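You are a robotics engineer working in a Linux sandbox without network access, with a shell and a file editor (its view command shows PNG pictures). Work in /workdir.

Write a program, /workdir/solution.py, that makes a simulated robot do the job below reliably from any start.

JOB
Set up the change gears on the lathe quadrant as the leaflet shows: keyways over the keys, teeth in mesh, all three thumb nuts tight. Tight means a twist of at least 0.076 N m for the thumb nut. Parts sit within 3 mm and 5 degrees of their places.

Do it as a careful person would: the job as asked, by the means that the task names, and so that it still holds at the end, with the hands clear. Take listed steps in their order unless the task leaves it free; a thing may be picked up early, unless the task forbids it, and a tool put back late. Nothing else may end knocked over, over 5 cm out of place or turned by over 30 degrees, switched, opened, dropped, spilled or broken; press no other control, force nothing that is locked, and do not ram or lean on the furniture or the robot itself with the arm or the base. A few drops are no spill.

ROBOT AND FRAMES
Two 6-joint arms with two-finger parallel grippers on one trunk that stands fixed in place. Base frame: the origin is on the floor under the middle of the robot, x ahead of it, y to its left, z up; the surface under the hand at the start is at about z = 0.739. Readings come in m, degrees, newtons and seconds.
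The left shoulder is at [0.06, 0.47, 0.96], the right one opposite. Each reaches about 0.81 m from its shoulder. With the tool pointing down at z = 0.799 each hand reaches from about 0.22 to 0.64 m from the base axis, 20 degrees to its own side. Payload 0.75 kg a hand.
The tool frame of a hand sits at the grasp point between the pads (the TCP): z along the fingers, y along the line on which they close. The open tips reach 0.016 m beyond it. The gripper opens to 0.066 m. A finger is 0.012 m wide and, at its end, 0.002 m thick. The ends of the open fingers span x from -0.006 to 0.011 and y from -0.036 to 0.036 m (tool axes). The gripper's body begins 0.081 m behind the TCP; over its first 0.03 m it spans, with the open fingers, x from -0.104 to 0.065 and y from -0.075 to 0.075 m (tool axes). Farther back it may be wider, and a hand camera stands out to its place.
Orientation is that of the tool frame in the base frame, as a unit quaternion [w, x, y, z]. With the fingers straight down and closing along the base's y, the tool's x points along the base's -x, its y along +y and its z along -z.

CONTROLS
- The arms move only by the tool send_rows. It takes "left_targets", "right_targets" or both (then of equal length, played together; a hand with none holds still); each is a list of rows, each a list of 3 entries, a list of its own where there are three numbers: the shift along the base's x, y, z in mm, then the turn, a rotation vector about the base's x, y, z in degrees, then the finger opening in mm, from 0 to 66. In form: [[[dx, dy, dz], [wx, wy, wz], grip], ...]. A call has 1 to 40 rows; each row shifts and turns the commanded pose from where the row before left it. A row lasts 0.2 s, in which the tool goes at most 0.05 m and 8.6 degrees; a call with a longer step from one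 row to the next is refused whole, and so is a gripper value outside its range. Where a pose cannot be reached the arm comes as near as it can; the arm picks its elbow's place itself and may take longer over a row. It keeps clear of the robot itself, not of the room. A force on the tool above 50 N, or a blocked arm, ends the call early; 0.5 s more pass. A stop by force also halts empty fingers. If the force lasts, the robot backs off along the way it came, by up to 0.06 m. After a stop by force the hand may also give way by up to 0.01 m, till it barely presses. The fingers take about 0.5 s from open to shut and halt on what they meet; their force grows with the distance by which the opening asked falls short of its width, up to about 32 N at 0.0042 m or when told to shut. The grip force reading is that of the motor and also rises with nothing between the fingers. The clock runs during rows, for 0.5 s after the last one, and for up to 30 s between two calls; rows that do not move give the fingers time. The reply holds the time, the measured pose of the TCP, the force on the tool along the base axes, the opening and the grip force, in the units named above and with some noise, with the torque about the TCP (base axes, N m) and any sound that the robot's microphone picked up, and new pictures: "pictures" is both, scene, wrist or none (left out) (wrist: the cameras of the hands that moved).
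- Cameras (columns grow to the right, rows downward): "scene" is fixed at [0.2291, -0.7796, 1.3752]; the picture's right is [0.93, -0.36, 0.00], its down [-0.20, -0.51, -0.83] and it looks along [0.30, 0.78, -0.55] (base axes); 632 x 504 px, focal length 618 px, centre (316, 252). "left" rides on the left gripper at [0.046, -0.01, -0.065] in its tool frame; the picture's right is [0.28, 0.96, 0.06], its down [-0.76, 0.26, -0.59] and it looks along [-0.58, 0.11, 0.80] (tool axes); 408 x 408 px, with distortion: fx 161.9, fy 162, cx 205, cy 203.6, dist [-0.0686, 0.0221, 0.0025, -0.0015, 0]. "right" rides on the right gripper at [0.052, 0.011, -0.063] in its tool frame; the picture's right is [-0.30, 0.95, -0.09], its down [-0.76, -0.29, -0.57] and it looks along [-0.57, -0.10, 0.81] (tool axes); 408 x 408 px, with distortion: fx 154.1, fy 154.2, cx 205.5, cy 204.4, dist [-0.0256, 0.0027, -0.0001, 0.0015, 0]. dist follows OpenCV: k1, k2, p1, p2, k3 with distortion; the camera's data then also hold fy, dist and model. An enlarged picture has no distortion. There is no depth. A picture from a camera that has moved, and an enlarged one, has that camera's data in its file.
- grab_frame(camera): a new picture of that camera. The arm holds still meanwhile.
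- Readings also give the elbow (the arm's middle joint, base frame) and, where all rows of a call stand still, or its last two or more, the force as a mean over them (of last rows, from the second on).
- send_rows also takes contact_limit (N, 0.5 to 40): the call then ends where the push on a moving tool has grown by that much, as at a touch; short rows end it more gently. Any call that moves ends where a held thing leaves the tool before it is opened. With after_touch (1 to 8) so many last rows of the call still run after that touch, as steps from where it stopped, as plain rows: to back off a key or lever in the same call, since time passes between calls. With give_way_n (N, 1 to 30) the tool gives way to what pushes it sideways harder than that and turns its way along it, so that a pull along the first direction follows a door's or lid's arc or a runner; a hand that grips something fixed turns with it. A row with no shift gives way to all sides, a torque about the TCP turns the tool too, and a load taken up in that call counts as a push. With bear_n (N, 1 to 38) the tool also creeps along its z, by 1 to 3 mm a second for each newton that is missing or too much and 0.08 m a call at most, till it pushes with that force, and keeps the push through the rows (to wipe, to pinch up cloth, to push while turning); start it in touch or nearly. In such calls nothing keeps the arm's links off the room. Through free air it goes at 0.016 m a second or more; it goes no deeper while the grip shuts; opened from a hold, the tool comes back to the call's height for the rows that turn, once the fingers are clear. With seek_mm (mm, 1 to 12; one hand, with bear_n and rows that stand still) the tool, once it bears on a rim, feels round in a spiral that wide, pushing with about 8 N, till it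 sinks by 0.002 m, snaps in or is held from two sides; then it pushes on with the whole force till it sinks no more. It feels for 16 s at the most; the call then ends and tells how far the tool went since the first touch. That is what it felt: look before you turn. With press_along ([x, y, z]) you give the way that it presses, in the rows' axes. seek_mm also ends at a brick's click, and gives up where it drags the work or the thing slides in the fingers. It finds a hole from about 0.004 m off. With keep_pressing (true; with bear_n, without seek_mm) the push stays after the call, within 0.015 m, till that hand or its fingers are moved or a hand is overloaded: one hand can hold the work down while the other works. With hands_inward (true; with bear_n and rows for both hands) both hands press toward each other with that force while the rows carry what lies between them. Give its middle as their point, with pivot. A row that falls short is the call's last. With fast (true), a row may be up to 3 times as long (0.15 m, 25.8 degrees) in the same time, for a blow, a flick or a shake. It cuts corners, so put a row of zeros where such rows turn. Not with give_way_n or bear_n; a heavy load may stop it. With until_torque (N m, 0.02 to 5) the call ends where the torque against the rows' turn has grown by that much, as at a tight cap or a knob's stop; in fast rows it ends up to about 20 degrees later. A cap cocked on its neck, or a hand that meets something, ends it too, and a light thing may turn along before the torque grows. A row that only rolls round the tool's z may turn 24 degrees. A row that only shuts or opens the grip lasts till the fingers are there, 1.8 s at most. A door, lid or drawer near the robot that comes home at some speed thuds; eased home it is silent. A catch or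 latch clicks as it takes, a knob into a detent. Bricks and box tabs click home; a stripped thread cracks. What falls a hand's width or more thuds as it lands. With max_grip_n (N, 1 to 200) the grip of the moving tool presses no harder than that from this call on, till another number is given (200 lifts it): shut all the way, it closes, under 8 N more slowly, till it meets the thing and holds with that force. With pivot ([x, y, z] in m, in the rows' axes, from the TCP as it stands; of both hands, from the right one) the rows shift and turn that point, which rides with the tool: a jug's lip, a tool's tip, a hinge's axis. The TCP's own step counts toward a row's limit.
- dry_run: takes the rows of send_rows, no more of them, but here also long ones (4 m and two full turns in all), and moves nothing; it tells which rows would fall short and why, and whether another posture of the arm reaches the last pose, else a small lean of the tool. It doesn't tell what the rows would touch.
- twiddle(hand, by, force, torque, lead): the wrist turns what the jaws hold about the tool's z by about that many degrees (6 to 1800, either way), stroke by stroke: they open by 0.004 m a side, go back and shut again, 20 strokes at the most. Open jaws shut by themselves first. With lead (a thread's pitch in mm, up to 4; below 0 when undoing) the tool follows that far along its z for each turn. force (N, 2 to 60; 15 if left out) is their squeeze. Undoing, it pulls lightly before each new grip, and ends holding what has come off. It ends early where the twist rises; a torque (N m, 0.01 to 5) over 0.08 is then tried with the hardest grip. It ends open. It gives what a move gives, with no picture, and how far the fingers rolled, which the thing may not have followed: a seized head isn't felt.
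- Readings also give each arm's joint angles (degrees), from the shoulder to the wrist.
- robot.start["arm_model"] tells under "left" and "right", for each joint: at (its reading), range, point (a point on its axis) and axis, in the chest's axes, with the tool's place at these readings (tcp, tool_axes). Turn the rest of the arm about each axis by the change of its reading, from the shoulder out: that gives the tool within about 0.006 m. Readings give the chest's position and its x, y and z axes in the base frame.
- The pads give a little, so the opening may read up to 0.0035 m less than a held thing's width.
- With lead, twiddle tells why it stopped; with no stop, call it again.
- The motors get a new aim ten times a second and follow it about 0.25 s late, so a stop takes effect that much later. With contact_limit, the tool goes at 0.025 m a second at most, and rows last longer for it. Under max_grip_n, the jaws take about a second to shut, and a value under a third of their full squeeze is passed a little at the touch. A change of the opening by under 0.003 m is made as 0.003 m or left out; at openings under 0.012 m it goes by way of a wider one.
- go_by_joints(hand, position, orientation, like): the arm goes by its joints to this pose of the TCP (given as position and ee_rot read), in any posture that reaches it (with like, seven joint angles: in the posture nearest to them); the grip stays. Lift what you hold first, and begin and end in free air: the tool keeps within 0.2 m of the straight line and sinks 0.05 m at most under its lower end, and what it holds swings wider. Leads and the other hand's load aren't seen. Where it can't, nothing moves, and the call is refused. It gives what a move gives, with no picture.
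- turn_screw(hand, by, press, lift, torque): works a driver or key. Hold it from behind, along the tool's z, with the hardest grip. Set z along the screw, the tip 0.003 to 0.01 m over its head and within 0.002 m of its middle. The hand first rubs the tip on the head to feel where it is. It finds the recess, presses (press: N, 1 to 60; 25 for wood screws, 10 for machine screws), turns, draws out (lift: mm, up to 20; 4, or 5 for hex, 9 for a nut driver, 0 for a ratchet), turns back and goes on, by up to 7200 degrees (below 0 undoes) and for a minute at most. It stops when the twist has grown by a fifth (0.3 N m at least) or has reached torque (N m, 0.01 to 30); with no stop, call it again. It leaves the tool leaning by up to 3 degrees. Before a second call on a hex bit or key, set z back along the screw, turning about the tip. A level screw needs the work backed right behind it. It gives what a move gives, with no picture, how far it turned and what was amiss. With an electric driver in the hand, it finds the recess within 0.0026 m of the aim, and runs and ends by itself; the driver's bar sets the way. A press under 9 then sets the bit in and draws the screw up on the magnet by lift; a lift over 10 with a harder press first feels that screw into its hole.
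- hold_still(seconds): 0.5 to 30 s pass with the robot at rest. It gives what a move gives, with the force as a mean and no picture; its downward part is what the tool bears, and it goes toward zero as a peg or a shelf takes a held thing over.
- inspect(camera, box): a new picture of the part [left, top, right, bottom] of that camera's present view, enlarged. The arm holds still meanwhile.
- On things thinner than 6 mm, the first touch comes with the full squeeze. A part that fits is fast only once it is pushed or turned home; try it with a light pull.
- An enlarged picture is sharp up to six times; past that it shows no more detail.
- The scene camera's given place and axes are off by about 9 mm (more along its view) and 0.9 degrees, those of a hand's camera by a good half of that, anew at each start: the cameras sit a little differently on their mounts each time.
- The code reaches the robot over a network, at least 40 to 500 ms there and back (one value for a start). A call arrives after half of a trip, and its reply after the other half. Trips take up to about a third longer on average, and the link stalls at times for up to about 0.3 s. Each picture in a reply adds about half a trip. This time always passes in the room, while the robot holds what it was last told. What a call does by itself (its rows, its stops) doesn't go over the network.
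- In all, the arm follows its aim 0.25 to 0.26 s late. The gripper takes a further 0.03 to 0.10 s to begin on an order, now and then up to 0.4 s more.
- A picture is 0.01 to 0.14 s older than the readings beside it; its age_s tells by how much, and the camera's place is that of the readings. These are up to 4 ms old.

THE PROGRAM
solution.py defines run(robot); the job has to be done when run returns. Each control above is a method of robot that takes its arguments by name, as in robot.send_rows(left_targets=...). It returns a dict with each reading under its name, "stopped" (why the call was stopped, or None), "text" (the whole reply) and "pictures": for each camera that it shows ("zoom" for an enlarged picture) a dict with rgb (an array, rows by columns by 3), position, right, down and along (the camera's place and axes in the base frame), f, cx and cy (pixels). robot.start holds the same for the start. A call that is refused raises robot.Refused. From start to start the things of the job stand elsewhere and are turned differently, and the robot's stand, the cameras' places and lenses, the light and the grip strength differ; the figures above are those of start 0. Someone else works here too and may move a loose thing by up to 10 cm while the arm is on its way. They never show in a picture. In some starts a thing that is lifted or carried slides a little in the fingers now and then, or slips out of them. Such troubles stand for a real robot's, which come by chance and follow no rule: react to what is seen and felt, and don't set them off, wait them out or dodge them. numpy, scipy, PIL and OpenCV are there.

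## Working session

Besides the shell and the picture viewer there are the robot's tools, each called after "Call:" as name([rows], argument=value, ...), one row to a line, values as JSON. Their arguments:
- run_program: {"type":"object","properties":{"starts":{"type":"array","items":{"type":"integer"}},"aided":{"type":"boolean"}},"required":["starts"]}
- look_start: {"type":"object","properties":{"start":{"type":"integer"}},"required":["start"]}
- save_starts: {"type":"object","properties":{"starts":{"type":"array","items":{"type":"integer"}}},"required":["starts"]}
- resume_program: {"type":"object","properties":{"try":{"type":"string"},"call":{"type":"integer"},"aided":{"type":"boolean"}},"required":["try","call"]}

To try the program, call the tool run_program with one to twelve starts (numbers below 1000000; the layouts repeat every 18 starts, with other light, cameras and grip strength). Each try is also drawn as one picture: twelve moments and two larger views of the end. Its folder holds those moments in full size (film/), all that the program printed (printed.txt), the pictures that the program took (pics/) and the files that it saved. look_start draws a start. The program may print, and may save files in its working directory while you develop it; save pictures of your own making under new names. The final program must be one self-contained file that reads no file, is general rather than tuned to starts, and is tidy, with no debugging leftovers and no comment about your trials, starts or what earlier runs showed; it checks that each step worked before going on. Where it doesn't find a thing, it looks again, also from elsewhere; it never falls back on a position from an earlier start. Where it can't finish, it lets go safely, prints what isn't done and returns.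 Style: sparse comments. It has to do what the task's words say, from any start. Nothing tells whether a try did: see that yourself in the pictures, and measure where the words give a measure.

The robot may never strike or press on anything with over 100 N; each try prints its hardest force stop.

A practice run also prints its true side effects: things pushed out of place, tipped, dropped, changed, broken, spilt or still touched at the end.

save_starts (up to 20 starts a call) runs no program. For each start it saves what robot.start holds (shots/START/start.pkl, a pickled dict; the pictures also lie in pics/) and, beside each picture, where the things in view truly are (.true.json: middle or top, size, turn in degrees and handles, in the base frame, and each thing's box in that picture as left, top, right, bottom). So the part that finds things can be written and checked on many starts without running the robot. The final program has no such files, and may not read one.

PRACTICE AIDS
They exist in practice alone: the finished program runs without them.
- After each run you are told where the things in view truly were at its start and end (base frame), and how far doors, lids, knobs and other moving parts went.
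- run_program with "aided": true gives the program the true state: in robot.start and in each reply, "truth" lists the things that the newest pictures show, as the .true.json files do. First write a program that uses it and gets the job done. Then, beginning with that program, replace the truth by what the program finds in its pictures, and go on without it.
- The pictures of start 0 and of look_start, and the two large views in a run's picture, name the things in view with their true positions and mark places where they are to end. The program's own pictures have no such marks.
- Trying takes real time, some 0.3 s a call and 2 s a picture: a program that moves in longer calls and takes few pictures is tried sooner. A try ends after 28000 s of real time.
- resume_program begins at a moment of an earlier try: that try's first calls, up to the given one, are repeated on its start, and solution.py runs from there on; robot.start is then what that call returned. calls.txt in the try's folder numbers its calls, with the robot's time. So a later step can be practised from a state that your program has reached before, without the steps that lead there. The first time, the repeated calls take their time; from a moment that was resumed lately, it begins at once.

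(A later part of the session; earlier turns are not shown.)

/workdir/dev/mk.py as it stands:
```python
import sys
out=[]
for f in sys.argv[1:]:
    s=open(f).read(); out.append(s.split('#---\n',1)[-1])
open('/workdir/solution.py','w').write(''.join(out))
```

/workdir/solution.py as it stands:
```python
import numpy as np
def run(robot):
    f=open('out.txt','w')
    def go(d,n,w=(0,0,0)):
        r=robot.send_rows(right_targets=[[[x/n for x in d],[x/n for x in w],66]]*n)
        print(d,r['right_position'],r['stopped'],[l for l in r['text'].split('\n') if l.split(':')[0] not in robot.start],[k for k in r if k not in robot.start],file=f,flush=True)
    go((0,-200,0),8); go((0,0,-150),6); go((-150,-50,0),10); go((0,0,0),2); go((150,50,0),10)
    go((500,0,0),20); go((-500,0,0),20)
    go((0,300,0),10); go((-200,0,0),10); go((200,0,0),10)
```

```bash
cd /workdir && ls && cat b.sh && cat r.sh && cat dev/rec.py && wc -l src/*
```

```text
__pycache__
b.sh
dev
pics
r.sh
runs
shots
solution.py
src
start0
tmp
cd /workdir; python3 dev/mk.py src/[a-h]_*.py dev/rec.py $1 && python3 -m py_compile solution.py
# r.sh RUN CALL [script] : build a solution that resumes from a checkpoint
cd /workdir; sh b.sh $3; echo "RESUME=('$1',$2)" >> solution.py; [ -n "$4" ] && echo "$4" >> solution.py; true
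#---


import pickle,time,os,traceback
cv2.setNumThreads(1)
np.set_printoptions(precision=2,suppress=True,linewidth=220,legacy='1.25')
_f=open('out.txt','w'); _log=open('log.pkl','wb'); RB=None
def say(*a): print(RB.n if RB else 0,*[f'{x:.2f}' if isinstance(x,(float,np.floating)) else x for x in a],file=_f,flush=True)
def _slim(r):
    r=dict(r); r.pop('text',None)
    if r.get('pictures'): r['pictures']={k:{**p,'rgb':cv2.imencode('.jpg',p['rgb'],[1,96,cv2.IMWRITE_JPEG_SAMPLING_FACTOR,cv2.IMWRITE_JPEG_SAMPLING_FACTOR_444])[1]} for k,p in r['pictures'].items()}
    return r
def keep(*a): pickle.dump(a,_log); _log.flush()
class Rec:
    def __init__(s,robot):
        global RB; RB=s; s.r=robot; s.start=robot.start; s.Refused=robot.Refused; s.n=0; s.truth=robot.start.get('truth',[]); s.last=robot.start; keep('start',0,{},_slim(robot.start))
    def __getattr__(s,n):
        def f(**k):
            r=getattr(s.r,n)(**k); s.n+=1; keep(n,s.n,k,_slim(r)); s.last=r
            if r.get('pictures') and 'truth' in r: s.truth=r['truth']
            for p in (r.get('pictures') or {}).values(): p['n']=s.n
            odd=[l for l in r['text'].split('\n') if not l.startswith(('left_','right_','left joints','right joints','chest','clock','stops so far'))]
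            if odd and n=='send_rows': say('TEXT',odd)
            return r
        return f
_vi=View.__init__
def _vinit(s,p): _vi(s,p); s.n=p.get('n',0)
View.__init__=_vinit
_fi=Fit.__init__
def _finit(s,views,edges,T,info): _fi(s,views,edges,T,info); s.edges=edges
Fit.__init__=_finit
def tpose(t): return pose([t['centre'][0]*1000,t['centre'][1]*1000,t['foot_top_z'][0]*1000],rot(t['yaw']*Z))
def nameof(t): return getattr(getattr(t,'kind',None),'name',None) or getattr(t,'name',None) or getattr(t,'side','quadrant')
def terr(name,T):
    c=[t for t in RB.truth if name in t['name'] and 'foot_top_z' in t and name not in('left','right')]
    if not c: return ''
    t=min(c,key=lambda t:norm((tpose(t)-T)[:3,3])); return np.r_[(T-tpose(t))[:3,3],wrap(heading(T[:3,0])-t['yaw'])].round(1)
def tshow(arm):
    r=RB.last; s=arm.side; p=apply(arm.pose,16*Z)/1000
    T=[t for t in r.get('truth',[]) if 'foot_top_z' in t and 'quad' not in t['name'] and 'board' not in t['name'] and norm((np.array(t['centre'])-p)[:2])<.02]
    T=sorted(T,key=lambda t:t['foot_top_z'][0]); Q=[t for t in r.get('truth',[]) if 'quad' in t['name']]; q=Q[0]['yaw'] if Q else 0
    return f"F{r.get(s+'_force',[0,0,0])[2]:.0f} q{q:.0f} "+'|'.join(f"{t['name'].split()[1][:3]} {round(t['centre'][0]*1000)},{round(t['centre'][1]*1000)} {round(t['foot_top_z'][0]*1000)} y{wrap(t['yaw']-q):.0f} t{t.get('tilt')}" for t in (T[:1] if len(T)>1 and 'nut' not in T[-1]['name'] else [])+T[-1:])
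def keepfit(name,fit,score): keep('fit',fit.views[0].n,{},dict(name=name,T=fit.T,edges=np.float32(fit.edges),score=score,info=fit.info,hidden=cv2.imencode('.png',fit.views[0].hidden)[1]))
def trace(what,*a):
    if what in('look','measure'):
        cam,thing,fit,score,guess=a; keepfit(nameof(thing),fit,score)
        say(what,cam.name,nameof(thing),score,'seen',fit.seen,'inn',(both(cam.pose)@offset(fit.T,guess)).round(1),'err',terr(nameof(thing),cam.to_base(fit.T)))
    elif what=='keyed' and (a[0]=='thumb nut' or a[1]==0 and a[2]-a[3]>2.9): pass
    elif what=='identify':
        if len(a)>3:
            cam,spot,score,kind,tilt,fit=a; keepfit('id '+kind.name,fit,score); say('id',cam.name,spot.round(),score,kind.name,tilt,terr(kind.name,cam.to_base(fit.T)))
    else: say(what,*a)
    if what=='SETBACK':
        global NSET; NSET+=1
        if NSET>=MAXSET: raise Abort()
class _P(pickle.Pickler):
    def persistent_id(s,o):
        if isinstance(o,Rec): return 'RB'
        if o is RB.Refused: return 'RB.Refused'
        if isinstance(o,Kind) or (isinstance(o,type) and globals().get(o.__name__) is o): return next(k for k,v in globals().items() if v is o)
class _U(pickle.Unpickler):
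    def persistent_load(s,k): return eval(k)
View.__getstate__=lambda s:{k:v for k,v in s.__dict__.items() if k in('q','T','f','c','size','n')}
class Abort(BaseException): pass
JOB=None; STEP=0; RESUME=None; MAXSET=5; NSET=0; LAST=99; SCRIPT=None
def checkpoint(tag):
    with open(f'ck{RB.n}.pkl','wb') as f: _P(f).dump((JOB,STEP))
    say('CK',tag)
_thread=Job.thread
def _th(s,*a): checkpoint('thread'); return _thread(s,*a)
Job.thread=_th
def run(robot):
    global JOB,STEP
    t0=time.time(); Rec(robot); first=0
    if RESUME: JOB,first=_U(open('/workdir/runs/%s/ck%d.pkl'%RESUME,'rb')).load(); RB.n=RESUME[1]
    else: JOB=Job(RB)
    try:
        if SCRIPT: STEP=first; SCRIPT(JOB)
        else:
            for STEP,step in list(enumerate(JOB.steps()))[first:LAST+1]:
                checkpoint(f'{STEP} '+' '.join(getattr(x,'__name__',None) or getattr(x,'name',None) or str(x) for x in step)); JOB.persist(*step)
            for arm in JOB.arms: JOB.rest(arm)
        say('DONE')
    except (Exception,Abort): say('CRASH',traceback.format_exc()[-900:])
    say('time',time.time()-t0)
   80 src/a_geom.py
  170 src/b_vision.py
  174 src/c_shapes.py
  140 src/d_belief.py
  224 src/e_arm.py
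  293 src/f_bench.py
  346 src/g_hands.py
  271 src/h_job.py
 1698 total
```

```bash
cd /workdir && sed -i 's/MAXSET=5/MAXSET=10/' dev/rec.py && sh b.sh && cat dev/mk.py && cat src/a_geom.py src/e_arm.py src/d_belief.py
```

```text
import sys
out=[]
for f in sys.argv[1:]:
    s=open(f).read(); out.append(s.split('#---\n',1)[-1])
open('/workdir/solution.py','w').write(''.join(out))
"""Sets up the change gears on the lathe quadrant. Lengths are in mm, angles in degrees."""
import copy
import itertools

import cv2
import numpy as np
from numpy.linalg import inv, norm
from scipy.spatial import ConvexHull
from scipy.spatial.transform import Rotation

X, Y, Z = np.eye(3)


class Setback(Exception):
    """A step did not work, but may at another try."""


class Failure(Exception):
    """The job cannot be finished."""


# ---------------------------------------------------------------- geometry

def rot(v):
    return Rotation.from_rotvec(np.radians(v)).as_matrix()


def rotvec(R):
    return np.degrees(Rotation.from_matrix(R[:3, :3]).as_rotvec())


def pose(p=(0, 0, 0), R=np.eye(3)):
    T = np.eye(4)
    T[:3, :3], T[:3, 3] = R[:3, :3], p
    return T


def spin(a):
    return pose(R=rot(a * Z))


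def apply(T, P):
    return np.asarray(P) @ T[:3, :3].T + T[:3, 3]


def nudge(T, d):
    """T shifted by d[:3] and turned about its own origin by d[3:], in the parent's axes."""
    return pose(T[:3, 3] + d[:3], rot(d[3:6]) @ T[:3, :3])


def offset(T, base):
    return np.r_[T[:3, 3] - base[:3, 3], rotvec(T[:3, :3] @ base[:3, :3].T)]


def raised(T, dz):
    return pose(T[:3, 3] + dz * Z, T)


def around(p, r):
    return p + np.array(list(itertools.product((-1, 1), repeat=3))) * r


def unit(v):
    return v / np.maximum(norm(v, axis=-1, keepdims=True), 1e-9)


def wrap(a, period=360.0):
    return (a + period / 2) % period - period / 2


def heading(v):
    return np.degrees(np.arctan2(v[1], v[0]))


def angle(a, b):
    return np.degrees(np.arctan2(norm(np.cross(a, b)), np.dot(a, b)))


def level(T):
    return pose(T[:3, 3], spin(heading(T[:3, 0])))
from d_belief import *
#---


# ---------------------------------------------------------------- the arms

JOINTS = [0, 1, 3, 4, 5, 6]
FRICTION = np.array([0.3, 0.73, 0.46, 0.12, 0.12, 0.3])  # how far each joint trails its command
SAG = np.array([0, 4.6, 1.5, 6.7, 3.6, 0])  # degrees for each metre of the hand's lever
STIFFNESS = np.array([0.75, 4.6, 4.0, 0.17, 0.65, 0.18])  # N m a degree
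FOLDED = 147  # the elbow's angle at which the arm nears itself
DOWN = np.diag([-1.0, 1.0, -1.0])


class Chain:
    """Kinematics of one arm."""

    def __init__(self, start, side):
        model = start["arm_model"][side]
        chest = pose(np.array(start["chest position"]) * 1000, np.array(start["chest axes"]).T)
        self.zero, self.range = np.array(model["at"])[JOINTS], np.array(model["range"])[JOINTS]
        self.range[2, 1] = min(self.range[2, 1], FOLDED)
        self.points = apply(chest, np.array(model["point"])[JOINTS] * 1000)
        self.axes = unit(np.array(model["axis"])[JOINTS] @ chest[:3, :3].T)
        axes = Rotation.from_matrix(chest[:3, :3] @ np.array(model["tool_axes"]).T).as_matrix()
        self.tool = pose(apply(chest, np.array(model["tcp"]) * 1000), axes)
        self.shoulder, elbow, wrist = self.points[[1, 2, 4]]
        self.wrist, self.length = apply(inv(self.tool), wrist), norm(elbow - self.shoulder) + norm(wrist - elbow)

    def forward(self, q):
        """The tool's pose and its derivative by the joint angles."""
        T, axes, points = np.eye(4), [], []
        for a, p, R in zip(self.axes, self.points, rot(self.axes * (q - self.zero)[:, None])):
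            axes.append(T[:3, :3] @ a)
            points.append(apply(T, p))
            T = T @ pose(p - R @ p, R)
        T = T @ self.tool
        return T, np.hstack([np.radians(np.cross(axes, T[:3, 3] - points)), axes]).T

    def sag(self, q):
        T, J = self.forward(q)
        levers = np.degrees((lever(T[:3, :3] @ [-30, 0, -100]) @ J)[2]) / 1000
        levers[1] -= 0.88 * levers[2]
        return SAG * levers

    def stretch(self, T):
        return norm(apply(T, self.wrist) - self.shoulder) / self.length

    def inverse(self, T, q=None):
        out = apply(T, self.wrist) - self.shoulder
        T = pose(T[:3, 3] - out * max(1 - 0.99 / self.stretch(T), 0), T)
        if q is None:
            q = self.zero.copy()
            q[0] += wrap(heading(out) - heading(self.points[4] - self.shoulder)) * self.axes[0, 2]
            F, J = self.forward(q)
            q[5] = wrap(q[5] + (heading(T[:3, 1]) - heading(F[:3, 1])) * np.sign(J[5, 5]))
        for _ in range(25):
            F, J = self.forward(q)
            error = offset(T, F)
            step = np.linalg.solve(J.T @ J + 1e-4 * np.eye(6), J.T @ error)
            q = q + step * min(1, 25 / (abs(step).max() + 1e-9))
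            if abs(step).max() < 0.05:
                break
        return q


def send(moves, **options):
    """Plays rows for one arm, or for both at once."""
    arms, n = list(moves), max(map(len, moves.values()))
    for rows in moves.values():
        rows += [[[0, 0, 0], [0, 0, 0], rows[-1][2]]] * (n - len(rows))
    for i in range(0, n, 40):
        reply = arms[0].robot.send_rows(**{f"{arm.side}_targets": moves[arm][i:i + 40] for arm in arms}, **options)
        for arm in arms:
            arm.note(reply)
        if any(arm.stopped or arm.short for arm in arms):
            break


def follow(paths, learn=0.25):
    """Leads the arms through these joint angles and learns how far they sag."""
    send({arm: arm.rows(arm.commands(path)) for arm, path in paths.items()})
    for arm, path in paths.items():
        if arm.stopped:
            raise Setback(arm.stopped)
        if not arm.short:
            arm.bias = np.clip(arm.bias + learn * np.clip(path[-1] - arm.q, -1.5, 1.5), -5, 5)


class Arm:
    """Moves the tool to true poses. `hold` is the pose of the held `part` in the tool's frame."""
    scaled, blur = False, 0.002

    def __init__(self, robot, side, belief):
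        self.robot, self.side, self.belief = robot, side, belief
        self.chain, self.block = Chain(robot.start, side), belief.reserve([1.5, 1.5, 1.5, 3, 3, 3])
        self.sign = np.sign(self.chain.shoulder[1])
        self.bias, self.part, self.hold = np.zeros(6), None, None
        self.note(robot.start)
        self.command, self.gap = self.order(self.q), min(self.opening, 66)
        self.camera = Camera(robot, side, belief, self)

    def note(self, reply):
        get = lambda name: np.array(reply[f"{self.side}_{name}"])
        self.read = pose(get("position") * 1000, Rotation.from_quat(np.roll(get("ee_rot"), -1)).as_matrix())
        self.q = self.chain.inverse(self.read, get("joint angles")[JOINTS])
        self.opening, self.stopped = get("opening") * 1000, reply.get("stopped")
        self.short = any(key.startswith(f"{self.side} hand out of reach") for key in reply)
        if self.stopped or self.short:
            self.command = self.read if self.stopped else self.order(self.q)

    def order(self, q):
        """The pose to command so that the soft joints come to these angles."""
        return self.chain.forward(q + self.chain.sag(q) + self.bias)[0]

    @property
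    def offsets(self):
        return self.belief.x[self.block]

    def state(self, q=None):
        T, J = self.chain.forward((self.q if q is None else q) + self.offsets)
        return T, J @ np.eye(Belief.SIZE)[self.block]

    @property
    def pose(self):
        return self.state()[0]

    def aim(self, p, lean=0.0, roll=0.0, sway=0.0):
        """The tool at `p`, pointing down but for a lean away from the shoulder and a sway across."""
        return pose(p, rot(heading(p - self.chain.shoulder) * Z) @ rot([sway, -lean, 0]) @ rot(roll * Z) @ DOWN)

    def joints_for(self, T):
        q = self.chain.inverse(T) - self.offsets
        return np.r_[q[:5], wrap(q[5])]

    def reaches(self, T, caution=1.0):
        if self.chain.stretch(T) > 0.98 - 0.02 * caution:
            return False
        q, spare = self.joints_for(T), caution * np.array([5, 3, 5, 5, 5, 20])
        return bool(np.all((q > self.chain.range[:, 0] + spare) & (q < self.chain.range[:, 1] - spare)))

    def facing(self, p, distance, lean=0, roll=0, sway=0):
        """A pose within reach in which the fingers point at `p` from that distance."""
        poses = [self.aim(p, a, roll, sway) @ pose(-distance * Z) for a in (*range(lean, 56, 5), -15, -30, 55)]
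        return next((T for T in poses if self.reaches(T)), poses[-1])

    def rows(self, poses, gaps=None, turn=8.2):
        rows = []
        for i, T in enumerate(poses):
            d, self.command = offset(T, self.command), T
            n = int(max(norm(d[:3]) / 45, norm(d[3:]) / turn)) + 1
            rows += [[(d[:3] / n).tolist(), (d[3:] / n).tolist(), float(gaps[i] if gaps else self.gap)]] * n
        return rows

    def commands(self, path):
        """Poses that lead the joints by as much as friction holds them back."""
        last, poses = self.q, []
        for q in path:
            lead = FRICTION * np.clip((q - last) * len(path) / 0.15, -1, 1)
            if not poses and len(path) > 1:
                poses.append(self.order(last + lead))
            poses.append(self.order(q + lead))
            last = q
        return poses

    def path(self, T, n):
        start, q, path = self.pose, self.q + self.offsets, []
        for i in range(n):
            q = self.chain.inverse(nudge(start, offset(T, start) * (i + 1) / n), q)
            path.append(q - self.offsets)
        return path

    def line(self, T, step=6.0, learn=0.25):
        d = offset(T, self.pose)
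        follow({self: self.path(T, int(max(norm(d[:3]) / step, norm(d[3:]) / 6)) + 1)}, learn)

    def swing(self, T):
        """Goes by the joints, but without sagging on the way."""
        change, start, path = self.joints_for(T) - self.q, self.pose[2, 3], []
        n = int(abs(change / [3, 3, 4, 5, 5, 7]).max()) + 3
        speed = np.minimum(np.minimum(np.arange(1, n + 1), np.arange(n, 0, -1)), 3)
        for k in np.cumsum(speed) / speed.sum():
            q = self.q + self.offsets + change * k
            F = self.chain.forward(q)[0]
            path.append(self.chain.inverse(raised(F, start + k * (T[2, 3] - start) - F[2, 3]), q) - self.offsets)
        follow({self: path})

    def settle(self, T, tolerance, tries=8):
        """The joints stick and slip, so aim again until the tool has come to rest close enough. Gives the miss."""
        for i in range(tries):
            self.line(T)
            error = offset(T, self.pose) / [1, 1, 2, 2, 2, 2]
            if max(norm(error[:2]), abs(error[2:]).max()) < tolerance * (1 + i / tries):
                break
        return norm(error[:3])

    def bear(self, T, force, stir=0.0, twist=0.0):
        """Presses down at `T` with about that force while the wrist circles the fingertips."""
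        q = self.chain.inverse(T, self.q + self.offsets)
        torques = -force * np.degrees(self.chain.forward(q)[1][2]) / 1000
        q = q - self.offsets + torques / STIFFNESS + FRICTION * np.clip(torques / 2, -1, 1) ** 3
        k = np.linspace(0, 1, 24 if stir or twist else 4)
        sway = np.c_[1.3 * stir * np.cos(25 * k), 0.8 * stir * np.sin(25 * k), twist * np.sin(4 * np.pi * k)]
        sway *= np.sin(np.pi * k)[:, None]
        send({self: self.rows([self.order(q + np.r_[0, 0, 0, d]) for d in sway])})

    def grip(self, *gaps):
        gaps = np.clip(gaps, 0, 66).tolist()
        self.gap = gaps[-1]
        send({self: self.rows([self.command] * len(gaps), gaps)})

    def roll(self, by, lead=0.0, step=7.5, **options):
        turns = np.linspace(0, by, int(np.ceil(abs(by) / step)) + 1)[1:]
        poses = [self.command @ pose(lead * a / 360 * Z) @ spin(a) for a in turns]
        send({self: self.rows(poses, turn=step + 0.5)}, **options)

    def clasp(self, width):
        """Shuts the fingers gently and tells whether they hold something that wide."""
        self.grip(*np.arange(min(self.gap, width + 7), width - 7, -3.2), 0)
        return abs(self.opening + 1 - width) < 2.5

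    def release(self):
        self.line(self.pose, learn=0)
        self.grip(*self.opening + np.array([-1, 3, 7, 7]))
from c_shapes import *
#---


# ---------------------------------------------------------------- what is known, and how well

def both(R):
    return np.kron(np.eye(2), R[:3, :3])


def lever(r):
    """Carries a small shift and turn over to a point `r` away."""
    L = np.eye(6)
    L[:3, 3:] = np.radians(np.cross(np.eye(3), r)).T
    return L


class Belief:
    """One Gaussian over the joints' offsets, the cameras' mounts, the kit's size and the things' poses."""
    SIZE = 120

    def __init__(self):
        self.x, self.cov = np.zeros(self.SIZE), np.eye(self.SIZE)
        self.used, self.sightings = 0, []
        self.reserve([0.05])

    @property
    def scale(self):
        return 1 + self.x[0]

    def reserve(self, sigmas):
        block = slice(self.used, self.used + len(sigmas))
        self.used = block.stop
        self.loosen(block, sigmas, forget=True)
        return block

    def loosen(self, block, sigmas, forget=False):
        if forget:
            self.x[block] = self.cov[block] = self.cov[:, block] = 0
        self.cov[block, block] += np.diag(np.square(sigmas))
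        self.prior, self.sightings = (self.x.copy(), inv(self.cov)), []

    def expect(self, camera, q, thing):
        """The thing's pose before the camera, its derivative, and the noise that no fit can undo."""
        (C, dC), (T, dT) = camera.state(q), thing.state(q)
        scale = self.scale if thing.scaled else 1
        seen, A = inv(C) @ T, both(C.T) / np.repeat([scale, 1], 3)[:, None]
        seen[:3, 3] /= scale
        B = A @ lever(T[:3, 3] - C[:3, 3])
        J = A @ dT - B @ dC
        J[:3, 0] = -seen[:3, 3] / scale * thing.scaled
        noise, far = B * np.repeat([0.15, 0.08], 3) ** 2 @ B.T, norm(seen[:3, 3])
        return seen, J, noise + spread(seen, 0.05, 60 * thing.blur, 0.1, thing.blur * far * (1 + far / 600))

    def predict(self, camera, q, thing):
        seen, J, noise = self.expect(camera, q, thing)
        return seen, J @ self.cov @ J.T + noise

    def observe(self, camera, thing, fit):
        self.sightings.append((camera, thing, fit))
        for _ in range(2):
            H, g = self.prior[1].copy(), self.prior[1] @ (self.prior[0] - self.x)
            for camera, thing, fit in self.sightings:
                seen, J, noise = self.expect(camera, fit.views[0].q, thing)
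                W = fit.info @ inv(np.eye(6) + noise @ fit.info)
                H += J.T @ W @ J
                g += J.T @ W @ offset(fit.T, seen)
            self.cov = inv((H + H.T) / 2)
            self.x += self.cov @ g


class Frame:
    """Something whose pose the belief keeps. `blur` is the share by which its apparent size may be off."""
    scaled, blur = True, 0.002

    def __init__(self, belief, base=np.eye(4), sigmas=np.ones(6)):
        self.belief, self.base, self.block = belief, base, belief.reserve(sigmas)

    def state(self, q=None):
        return nudge(self.base, self.belief.x[self.block]), np.eye(Belief.SIZE)[self.block]

    @property
    def pose(self):
        return self.state()[0]

    def put(self, T, shift, rise, turn, tilt=0.02):
        self.base = T
        self.belief.loosen(self.block, [shift, shift, rise, tilt, tilt, turn], forget=True)

    def loosen(self, shift, rise, turn, now=None):
        """Allows that the thing has moved, to about `now` if that is given."""
        if now is not None:
            self.base = nudge(now, -self.belief.x[self.block])
        self.belief.loosen(self.block, [shift, shift, rise, 0, 0, turn])


class Camera(Frame):
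    """The fixed camera, or the one that rides on `arm`."""

    def __init__(self, robot, name, belief, arm=None):
        self.robot, self.name, self.arm = robot, name, arm
        self.wide = View(robot.start["pictures"][name])
        if arm:
            super().__init__(belief, inv(arm.read) @ self.wide.T, [3.5, 3.5, 5, 0.5, 0.5, 0.5])
        else:
            super().__init__(belief, self.wide.T, [8, 8, 8, 0.7, 0.7, 0.7])

    def state(self, q=None):
        M, dM = super().state()
        if not self.arm:
            return M, dM
        T, dT = self.arm.state(q)
        return T @ M, lever(T[:3, :3] @ M[:3, 3]) @ dT + both(T) @ dM

    @property
    def mount(self):
        return super().state()[0]

    def to_view(self, T):
        """A pose of the base frame as the camera sees it, shrunk to the kit's nominal size."""
        T = inv(self.pose) @ T
        return pose(T[:3, 3] / self.belief.scale, T)

    def to_base(self, T):
        return self.pose @ pose(T[:3, 3] * self.belief.scale, T)

    def snap(self, points, margin=0.0):
        """An enlarged picture that takes in these points."""
        size, P = self.wide.size, apply(inv(self.pose), points)
        uv = self.wide.uv(np.vstack([P + (X + Y) * margin, P - (X + Y) * margin])).clip(0, size)
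        half = size / 2 * np.clip(1.05 * (np.ptp(uv, axis=0) / size).max(), 1 / 6, 1)
        middle = np.clip((uv.min(0) + uv.max(0)) / 2, half, size - half)
        box = np.r_[middle - half, middle + half].round().astype(int).tolist()
        view = View(self.robot.inspect(camera=self.name, box=box)["pictures"]["zoom"])
        if self.arm:
            view.q = self.arm.q = self.arm.chain.inverse(view.T @ inv(self.base), self.arm.q)
            for side in (-1, 1):
                tip, back = (view.uv(apply(inv(self.mount), finger(self.arm.opening, side, k))) for k in (0, 1))
                view.hide(np.vstack([tip, tip + 6 * (back - tip)]))
        return view
```

```bash
cd /workdir && cat src/g_hands.py
```

```text
from f_bench import *
#---


# ---------------------------------------------------------------- taking and moving things

CRUISE = 105  # height of the tool over the table on its way
LEAD = np.array([30, 30, 5])  # how far a hand that drags may be sent ahead
LEANS = range(-35, 46, 5)


def grasp(kind, T, scale, turn, lean):
    """The tool's pose for taking the part at `T`, with the fingers leaning toward the heading `turn`."""
    if angle(T[:3, 2], Z) < 12:
        z, depth = kind.grip_z * scale + 4.5 * abs(np.sin(np.radians(lean))), 0
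    else:
        z, depth = kind.height / 2 * scale + 1.3, 4 * norm(T[:2, 2])
    pad = np.array([0 if kind is NUT and not depth and not lean else 2.5, 0, 16.2 - depth])
    return pose(apply(T, z * Z), rot(turn * Z) @ rot(-lean * Y) @ DOWN) @ pose(-pad)


def putting(arm, kind, seat, hold):
    """The tool's pose that has the held part on the seat. A nut may face any way."""
    T = seat @ inv(hold)
    turn = heading(seat[:3, 3] - arm.chain.shoulder) + 120 - heading(T[:3, 1])
    return seat @ spin(turn) @ inv(hold) if kind is NUT else T


def setting(hold):
    """How awkward it is to set down a part that is held like this, and the tool's lean for it."""
    upright = heading(-hold[[2, 0], 2])
    leans = wrap(upright + np.array([0, 90, -90]))
    return min(zip(abs(leans - leans.clip(-35, 40)) + [0, 28, 28], leans.clip(-35, 40)))


class Hands(Bench):
    """Both arms. As a rule one works while the other rests."""

    def __init__(self, robot):
        super().__init__(robot)
        self.resting, self.setbacks = set(), 0

    @property
    def working(self):
        return min(self.arms, key=lambda arm: arm in self.resting)

    def nearest_arm(self, p):
        return min(self.arms, key=lambda arm: norm(p[:2] - arm.chain.shoulder[:2]))

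    def rise(self, arm):
        lack = self.table + CRUISE - arm.pose[2, 3]
        if lack > 6:
            arm.line(raised(arm.pose, lack))

    def rest(self, arm):
        if arm not in self.resting:
            self.rise(arm)
            arm.swing(arm.aim(np.array([260, 420 * arm.sign, 960])))
            self.resting.add(arm)

    def travel(self, arm, T, alone=True):
        if alone:
            self.rest(self.arms[arm is self.arms[0]])
        self.resting.discard(arm)
        self.rise(arm)
        lack = self.table + CRUISE - T[2, 3]
        arm.swing(raised(T, max(lack, 0)))
        if lack > 3:
            arm.line(T)

    def clear_view(self):
        for arm in self.arms:
            self.rise(arm)
            arm.line(raised(arm.pose, max(990 - arm.pose[2, 3], 0)), 20)
            arm.swing(arm.aim(np.array([110, 190 * arm.sign, 1000])))
        self.resting.clear()

    def peer(self, p, distance, arm=None, sway=0):
        arm = arm or self.nearest_arm(p)
        self.travel(arm, arm.facing(p, distance, 0, 3 * sway, sway))
        if arm.gap < 66:
            arm.grip(66)
        return arm.camera

    def locate_quadrant(self):
        self.clear_view()
        if not any(self.find_quadrant(self.scene, (x, 0), 230) for x in (500, 330)) and not any(
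                self.find_quadrant(self.peer(np.r_[p, TABLE], 260), p, 130)
                for p in itertools.product((520, 330), (-90, 90))):
            raise Failure("the quadrant cannot be found")

    def watch_quadrant(self, arm, shift=1.0, turn=0.7):
        self.quadrant.loosen(shift, 0.1, turn)
        if not self.look(arm.camera, self.quadrant, int(10 + 8 * turn)):
            self.quadrant.loosen(20, 0.1, 10)
            if not self.look(arm.camera, self.quadrant, 150):
                self.quadrant.found = False
                raise Setback("the quadrant is not where it was")

    def calibrate(self, arm, postures):
        """Looks at the quadrant in several postures, which tells where the hand truly is."""
        seen = 0
        for posture in postures:
            self.travel(arm, arm.facing(self.quadrant.seat("B", PLATE)[:3, 3], *posture))
            seen += bool(self.look(arm.camera, self.quadrant, 80))
        if seen <= len(postures) / 2:
            self.quadrant.found = False
            raise Setback(f"the {arm.side} camera does not show the quadrant")

    def locate_parts(self):
        """Looks for each lost part round where it was, then over the whole table from two sides."""
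        for part in self.missing:
            if not part.place and part.middle[2] > TABLE / 2:
                p = np.r_[part.middle[:2], self.table]
                self.search(self.peer(p, 190), around(p, 62)[::2, :2], 62)
        if self.missing:
            self.clear_view()
            self.search(self.scene, PATCHES)
        for p in sorted(PATCHES, key=lambda p: min(
                (norm(part.middle[:2] - p) for part in self.parts
                 if part.place == "table" and part.kind in [lost.kind for lost in self.missing]), default=0)):
            if self.missing:
                p = np.r_[p, self.table]
                self.search(self.peer(p, 190), around(p, 56)[::2, :2], 56)

    def strain(self, arm, T, opening, obstacles):
        """How ill a pose of the tool suits the arm and the room there is."""
        stretch = arm.chain.stretch(T)
        if stretch > 0.98:
            return np.inf
        roll = wrap(heading(T[:3, 1]) - 90 - heading(T[:3, 3] - arm.chain.shoulder))
        tight = max(5.5 - self.clearance(apply(T, hand_points(opening)), obstacles), 0)
        return (roll / 75) ** 2 + 300 * max(stretch - 0.92, 0.48 - stretch, 0) + 2 * tight ** 2

    def ranked(self, options):
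        """The options by their cost, shuffled more with each setback in a row so that a try is not just repeated."""
        luck = np.random.default_rng(self.setbacks)
        return sorted(options, key=lambda option: option[0] + 4 * self.setbacks * luck.random())

    def opening_for(self, kind):
        return min(kind.width * self.belief.scale + 10, 66)

    def suits(self, arm, kind, T, obstacles):
        """How ill the tool's pose suits putting a part on its stud."""
        lean = angle(T[:3, 2], -Z)
        return np.inf if lean > 8 else lean + self.strain(arm, T, kind.width * self.belief.scale + 6, obstacles)

    def plan_grasp(self, arm, part, seat=None):
        """The best grasp, as the tool's pose in the part's frame; if it can be, one that also suits the seat."""
        T, options, here = part.pose, [], self.obstacles(part.middle)
        there = None if seat is None else self.obstacles(seat[:3, 3])
        tipped = 12 <= angle(T[:3, 2], Z) <= 168
        for turn in heading(T[:3, 2]) + np.array([0, 180]) if tipped else range(0, 360, 10):
            if part.kind is BUSH and not tipped and abs(wrap(turn - heading(T[:3, 0]), 180)) > 35:
                continue
            for lean in LEANS:
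                G = grasp(part.kind, T, self.belief.scale, turn, lean)
                cost = 0.3 * abs(lean) + self.strain(arm, G, self.opening_for(part.kind), here)
                options.append((cost + 30 + setting(inv(G) @ T)[0], [G]))
                if seat is not None and cost < np.inf and not tipped:
                    end = putting(arm, part.kind, seat, inv(G) @ T)
                    options.append((cost + self.suits(arm, part.kind, end, there), [G, end]))
        for cost, poses in self.ranked(options):
            if cost < 400 and all(map(arm.reaches, poses)):
                trace("plan", part.kind.name, arm.side, cost, [(round(angle(G[:3, 2], -Z)), round(arm.chain.stretch(G), 2), round(arm.joints_for(G)[5])) for G in poses])
                return inv(T) @ poses[0]
        raise Setback(f"the {part.kind.name} is out of reach")

    def lower(self, arm, at, z, end):
        """Lowers the tool through the poses `at(z)`, and gives the height that it got to."""
        while True:
            z = max(z - 3.5, end)
            arm.line(at(z), learn=0)
            lag = arm.pose[2, 3] - at(z)[2, 3]
            trace("lower", z, offset(arm.pose, at(z)).round(1))
            if lag > 3.2 or z == end:
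                return z + lag

    def close_in(self, arm, where, depth, look):
        """Brings the open fingers down round a thing, `depth` below its top."""
        look()
        arm.settle(raised(where(), depth + 4), 0.8)
        look()
        T = where()
        for dz in (1, -2):
            arm.line(raised(T, dz), 3, learn=0)
            if arm.pose[2, 3] < T[2, 3] + 4.5:
                break
        else:
            raise Setback("the fingers met something")
        arm.settle(T, 0.6, 4)
        trace("close_in", offset(arm.pose, T).round(1))

    def pick(self, part, seat=None):
        arm, kind, scale = self.nearest_arm(part.middle), part.kind, self.belief.scale
        for sway in (0, 15, -15):
            if self.study(self.peer(part.middle, 85, arm, sway), part):
                break
        grip, depth = self.plan_grasp(arm, part, seat), kind.height - kind.grip_z
        if angle(part.pose[:3, 2], Z) >= 12:
            depth = kind.radius + 8
        self.travel(arm, raised(part.pose @ grip, depth + 25))
        arm.grip(self.opening_for(kind))

        def look():
            part.loosen(0.7, 0.2, 0.5)
            if not self.look(arm.camera, part):
                raise Setback(f"the {kind.name} has moved")

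        self.close_in(arm, lambda: part.pose @ grip, depth, look)
        if not arm.clasp(kind.width * scale):
            raise Setback(f"the fingers missed the {kind.name}")
        arm.part, arm.hold, part.place = part, inv(arm.pose) @ part.pose, "hand"
        trace("clasp", arm.opening, kind.width * scale)
        arm.line(raised(arm.pose, 15), 2.5, learn=0)
        self.rise(arm)
        self.watch_hold(arm)
        return arm

    def watch_hold(self, arm):
        """Measures the held part, which may have slid or swung between the fingertips."""
        tips = pose(FINGER_TIP.mean(0) * [1, 0, 0.8])
        for swing, *doubt in [(0, 1.5, 2, 3)] + [(a, 3, 7, 8) for a in (0, 20, -20, 40, -40)]:
            guess = arm.pose @ tips @ pose(R=rot(swing * Y)) @ inv(tips) @ arm.hold
            T = self.measure(arm.camera, arm.part.kind, guess, *doubt, 180) if arm.opening > 6 else None
            if T is not None:
                trace("hold", offset(inv(arm.pose) @ T, arm.hold).round(1))
                arm.hold = inv(arm.pose) @ T
                return
        raise Setback(f"the {arm.part.kind.name} is not seen between the fingers")

    def free_spot(self, arm, kind, way):
        cells = CELLS[::3, ::3].reshape(-1, 2)
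        things = np.vstack([self.obstacles()[:, :3]] + [apply(T, FOOTPRINT) * [1, 1, 0] for T in way])
        room = np.minimum((norm(cells[:, None] - things[:, :2], axis=2) - things[:, 2]).min(1), self.board_gap(cells))
        reach = norm(cells - arm.chain.shoulder[:2], axis=1)
        lack = np.maximum([kind.radius + 55 - room, 240 - cells[:, 0], 300 - reach, reach - 540], 0).sum(0)
        return cells[(10 * lack + norm(cells - [290, 270 * arm.sign], axis=1)).argmin()]

    def set_aside(self, arm, way=()):
        """Sets the held part down on the table, upright if the grip allows."""
        part, scale, options = arm.part, self.belief.scale, []
        spot, obstacles = self.free_spot(arm, part.kind, way), self.obstacles()
        for turn in range(0, 360, 20):
            T = spin(turn) @ pose(R=rot(-setting(arm.hold)[1] * Y) @ DOWN)
            P = apply(T @ arm.hold, part.kind.points * scale)
            lowest = min(P[:, 2].min(), apply(T, hand_points(arm.opening))[:, 2].min() - 1.5)
            T[:3, 3] = np.r_[spot - P[:, :2].mean(0), self.table - lowest]
            options.append((not arm.reaches(T), self.strain(arm, T, arm.opening + 6, obstacles), T))
        T = min(options, key=lambda o: o[:2])[2]
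        self.travel(arm, raised(T, 12))
        arm.settle(raised(T, 6), 1.5, 3)
        self.lower(arm, lambda z: raised(T, z), 6, -2)
        self.let_go(arm, "table")
        self.rise(arm)

    def let_go(self, arm, place):
        part, T = arm.part, arm.pose @ arm.hold
        arm.release()
        if angle(T[:3, 2], Z) < 40:
            part.put(level(T), 3, 2, 5)
        else:
            part.put(T, 3, 2, 5, 10)
        arm.part, part.place = None, place

    def way_to(self, goals):
        """Poses of the quadrant up to one of the goals, as clear of the boards as can be."""
        start, options = self.quadrant.pose, []
        for (i, goal), bulge in itertools.product(enumerate(goals), range(-45, 46, 15)):
            d = offset(goal, start) * [1, 1, 0, 0, 0, 1]
            way = [nudge(start, d * k + np.r_[bulge * np.sin(np.pi * k) * Y, 0, 0, 0])
                   for k in np.linspace(0, 1, int(norm(d[:3]) / 35) + 2)[1:]]
            gaps = np.array([self.board_gap(apply(T, FOOTPRINT * self.belief.scale)).min() for T in way])
            options.append((np.sum(np.maximum(25 - gaps, 0) ** 2) + 2 * abs(bulge) + 100 * i, way))
        return min(options, key=lambda o: o[0])[1]

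    def clear_way(self, way):
        hulls = [ConvexHull(apply(T, FOOTPRINT * self.belief.scale)[:, :2]).equations for T in way]
        for part in self.parts:
            if part.place == "table" and min((hull @ np.r_[part.middle[:2], 1]).max() for hull in hulls) < (
                    part.kind.radius + 25) and self.board_gap(part.middle) > -part.kind.radius:
                self.set_aside(self.pick(part), way)

    def plan_hold(self, arm, way, kind, place):
        """The grip on the quadrant that serves for most of the way, and for how many of its poses."""
        scale, start, opening, options = self.belief.scale, self.quadrant.pose, self.opening_for(kind), []
        stages = [(Q, self.obstacles(apply(Q, place * scale), Q)) for Q in [start] + way]
        for turn, lean, aside in itertools.product(range(20, 121, 10), range(20, 51, 5),
                                                   (-21.3, 21.3) if kind is WALL else (0,)):
            G = grasp(kind, start @ pose(place * scale), scale, -arm.sign * turn, lean) @ pose(aside * scale * Y)
            grip = inv(start) @ G
            trespass = max((arm.sign * (start[1, 3] - apply(G, hand_points(opening))[:, 1])).max() + 10, 0)
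            costs = [self.strain(arm, Q @ grip, opening, obstacles) for Q, obstacles in stages]
            lasts = next((i for i, cost in enumerate(costs[1:]) if cost > max(costs[0], 25)), len(way))
            cost = costs[0] + 12 * (len(way) - lasts) + 0.3 * lean + 0.15 * abs(turn - 80) + trespass ** 2 / 20
            options.append((cost, lasts, grip))
        for cost, lasts, grip in self.ranked(options):
            if cost < 500 and lasts and arm.reaches(start @ grip):
                trace("hold on", arm.side, cost, lasts, len(way), angle(grip[:3, 2], -Z), heading((start @ grip)[:3, 2]), arm.chain.stretch(start @ grip))
                return grip, lasts
        raise Failure("the quadrant is out of reach")

    def span(self):
        a, b = (apply(arm.pose, FINGER_TIP.mean(0)) for arm in self.arms)
        return pose(a * [1, 1, 0], spin(heading(b - a)))

    def slide_quadrant(self, way, handle, z):
        """Slides the quadrant with one hand on stud A or what is on it, and the other on the wall of the boss."""
        first, second = sorted(self.arms, key=lambda arm: arm.sign * self.quadrant.pose[1, 0])
        holds, grips = {first: (handle, np.r_[STUDS["A"], z]), second: (WALL, BOSS_AT)}, {}
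        for arm, hold in holds.items():
            grips[arm], lasts = self.plan_hold(arm, way, *hold)
            way = way[:lasts]
        for arm, (kind, _) in holds.items():
            self.travel(arm, raised(self.quadrant.pose @ grips[arm], 50), alone=arm is first)
            arm.grip(self.opening_for(kind))
            self.close_in(arm, lambda: self.quadrant.pose @ grips[arm], 22 if arm is first else 9,
                          lambda: self.watch_quadrant(arm, 1.5, 1.5))
            if not arm.clasp(kind.width * self.belief.scale):
                raise Setback(f"the fingers missed the {kind.name}")
            grips[arm] = inv(self.quadrant.pose) @ arm.pose
        leads = {arm: np.zeros(3) for arm in grips}
        for goal in way + way[-1:]:
            carried = inv(self.span()) @ self.quadrant.pose
            follow({arm: arm.path(pose(leads[arm]) @ goal @ grip, 8) for arm, grip in grips.items()}, learn=0)
            self.quadrant.loosen(0, 0, 0, self.span() @ carried)
            self.watch_quadrant(first, 2, 2)
            trace("sliding", offset(self.quadrant.pose, goal)[[0, 1, 5]].round(), *[(offset(arm.pose, self.quadrant.pose @ grips[arm])[:3].round(), leads[arm].round(), arm.opening.round(1)) for arm in grips])
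            if any(arm.short or norm(offset(arm.pose, self.quadrant.pose @ grips[arm])[:3]) > 9 for arm in grips):
                break
            for arm, grip in grips.items():
                leads[arm] = np.clip(leads[arm] + 0.6 * offset(goal @ grip, arm.pose)[:3], -LEAD, LEAD)
        follow({arm: arm.path(arm.pose, 3) for arm in grips}, learn=0)
        for arm in grips:
            arm.release()
            self.rise(arm)
        self.watch_quadrant(first, 3, 2)

    def move_quadrant(self, goals, handle, z):
        for _ in range(5):
            if any(abs(offset(self.quadrant.pose, goal) / [10, 10, 99, 99, 99, 6]).max() < 1 for goal in goals):
                return
            way = self.way_to(goals)
            self.clear_way(way)
            self.slide_quadrant(way, handle, z)
        raise Setback("the quadrant does not come along")
```

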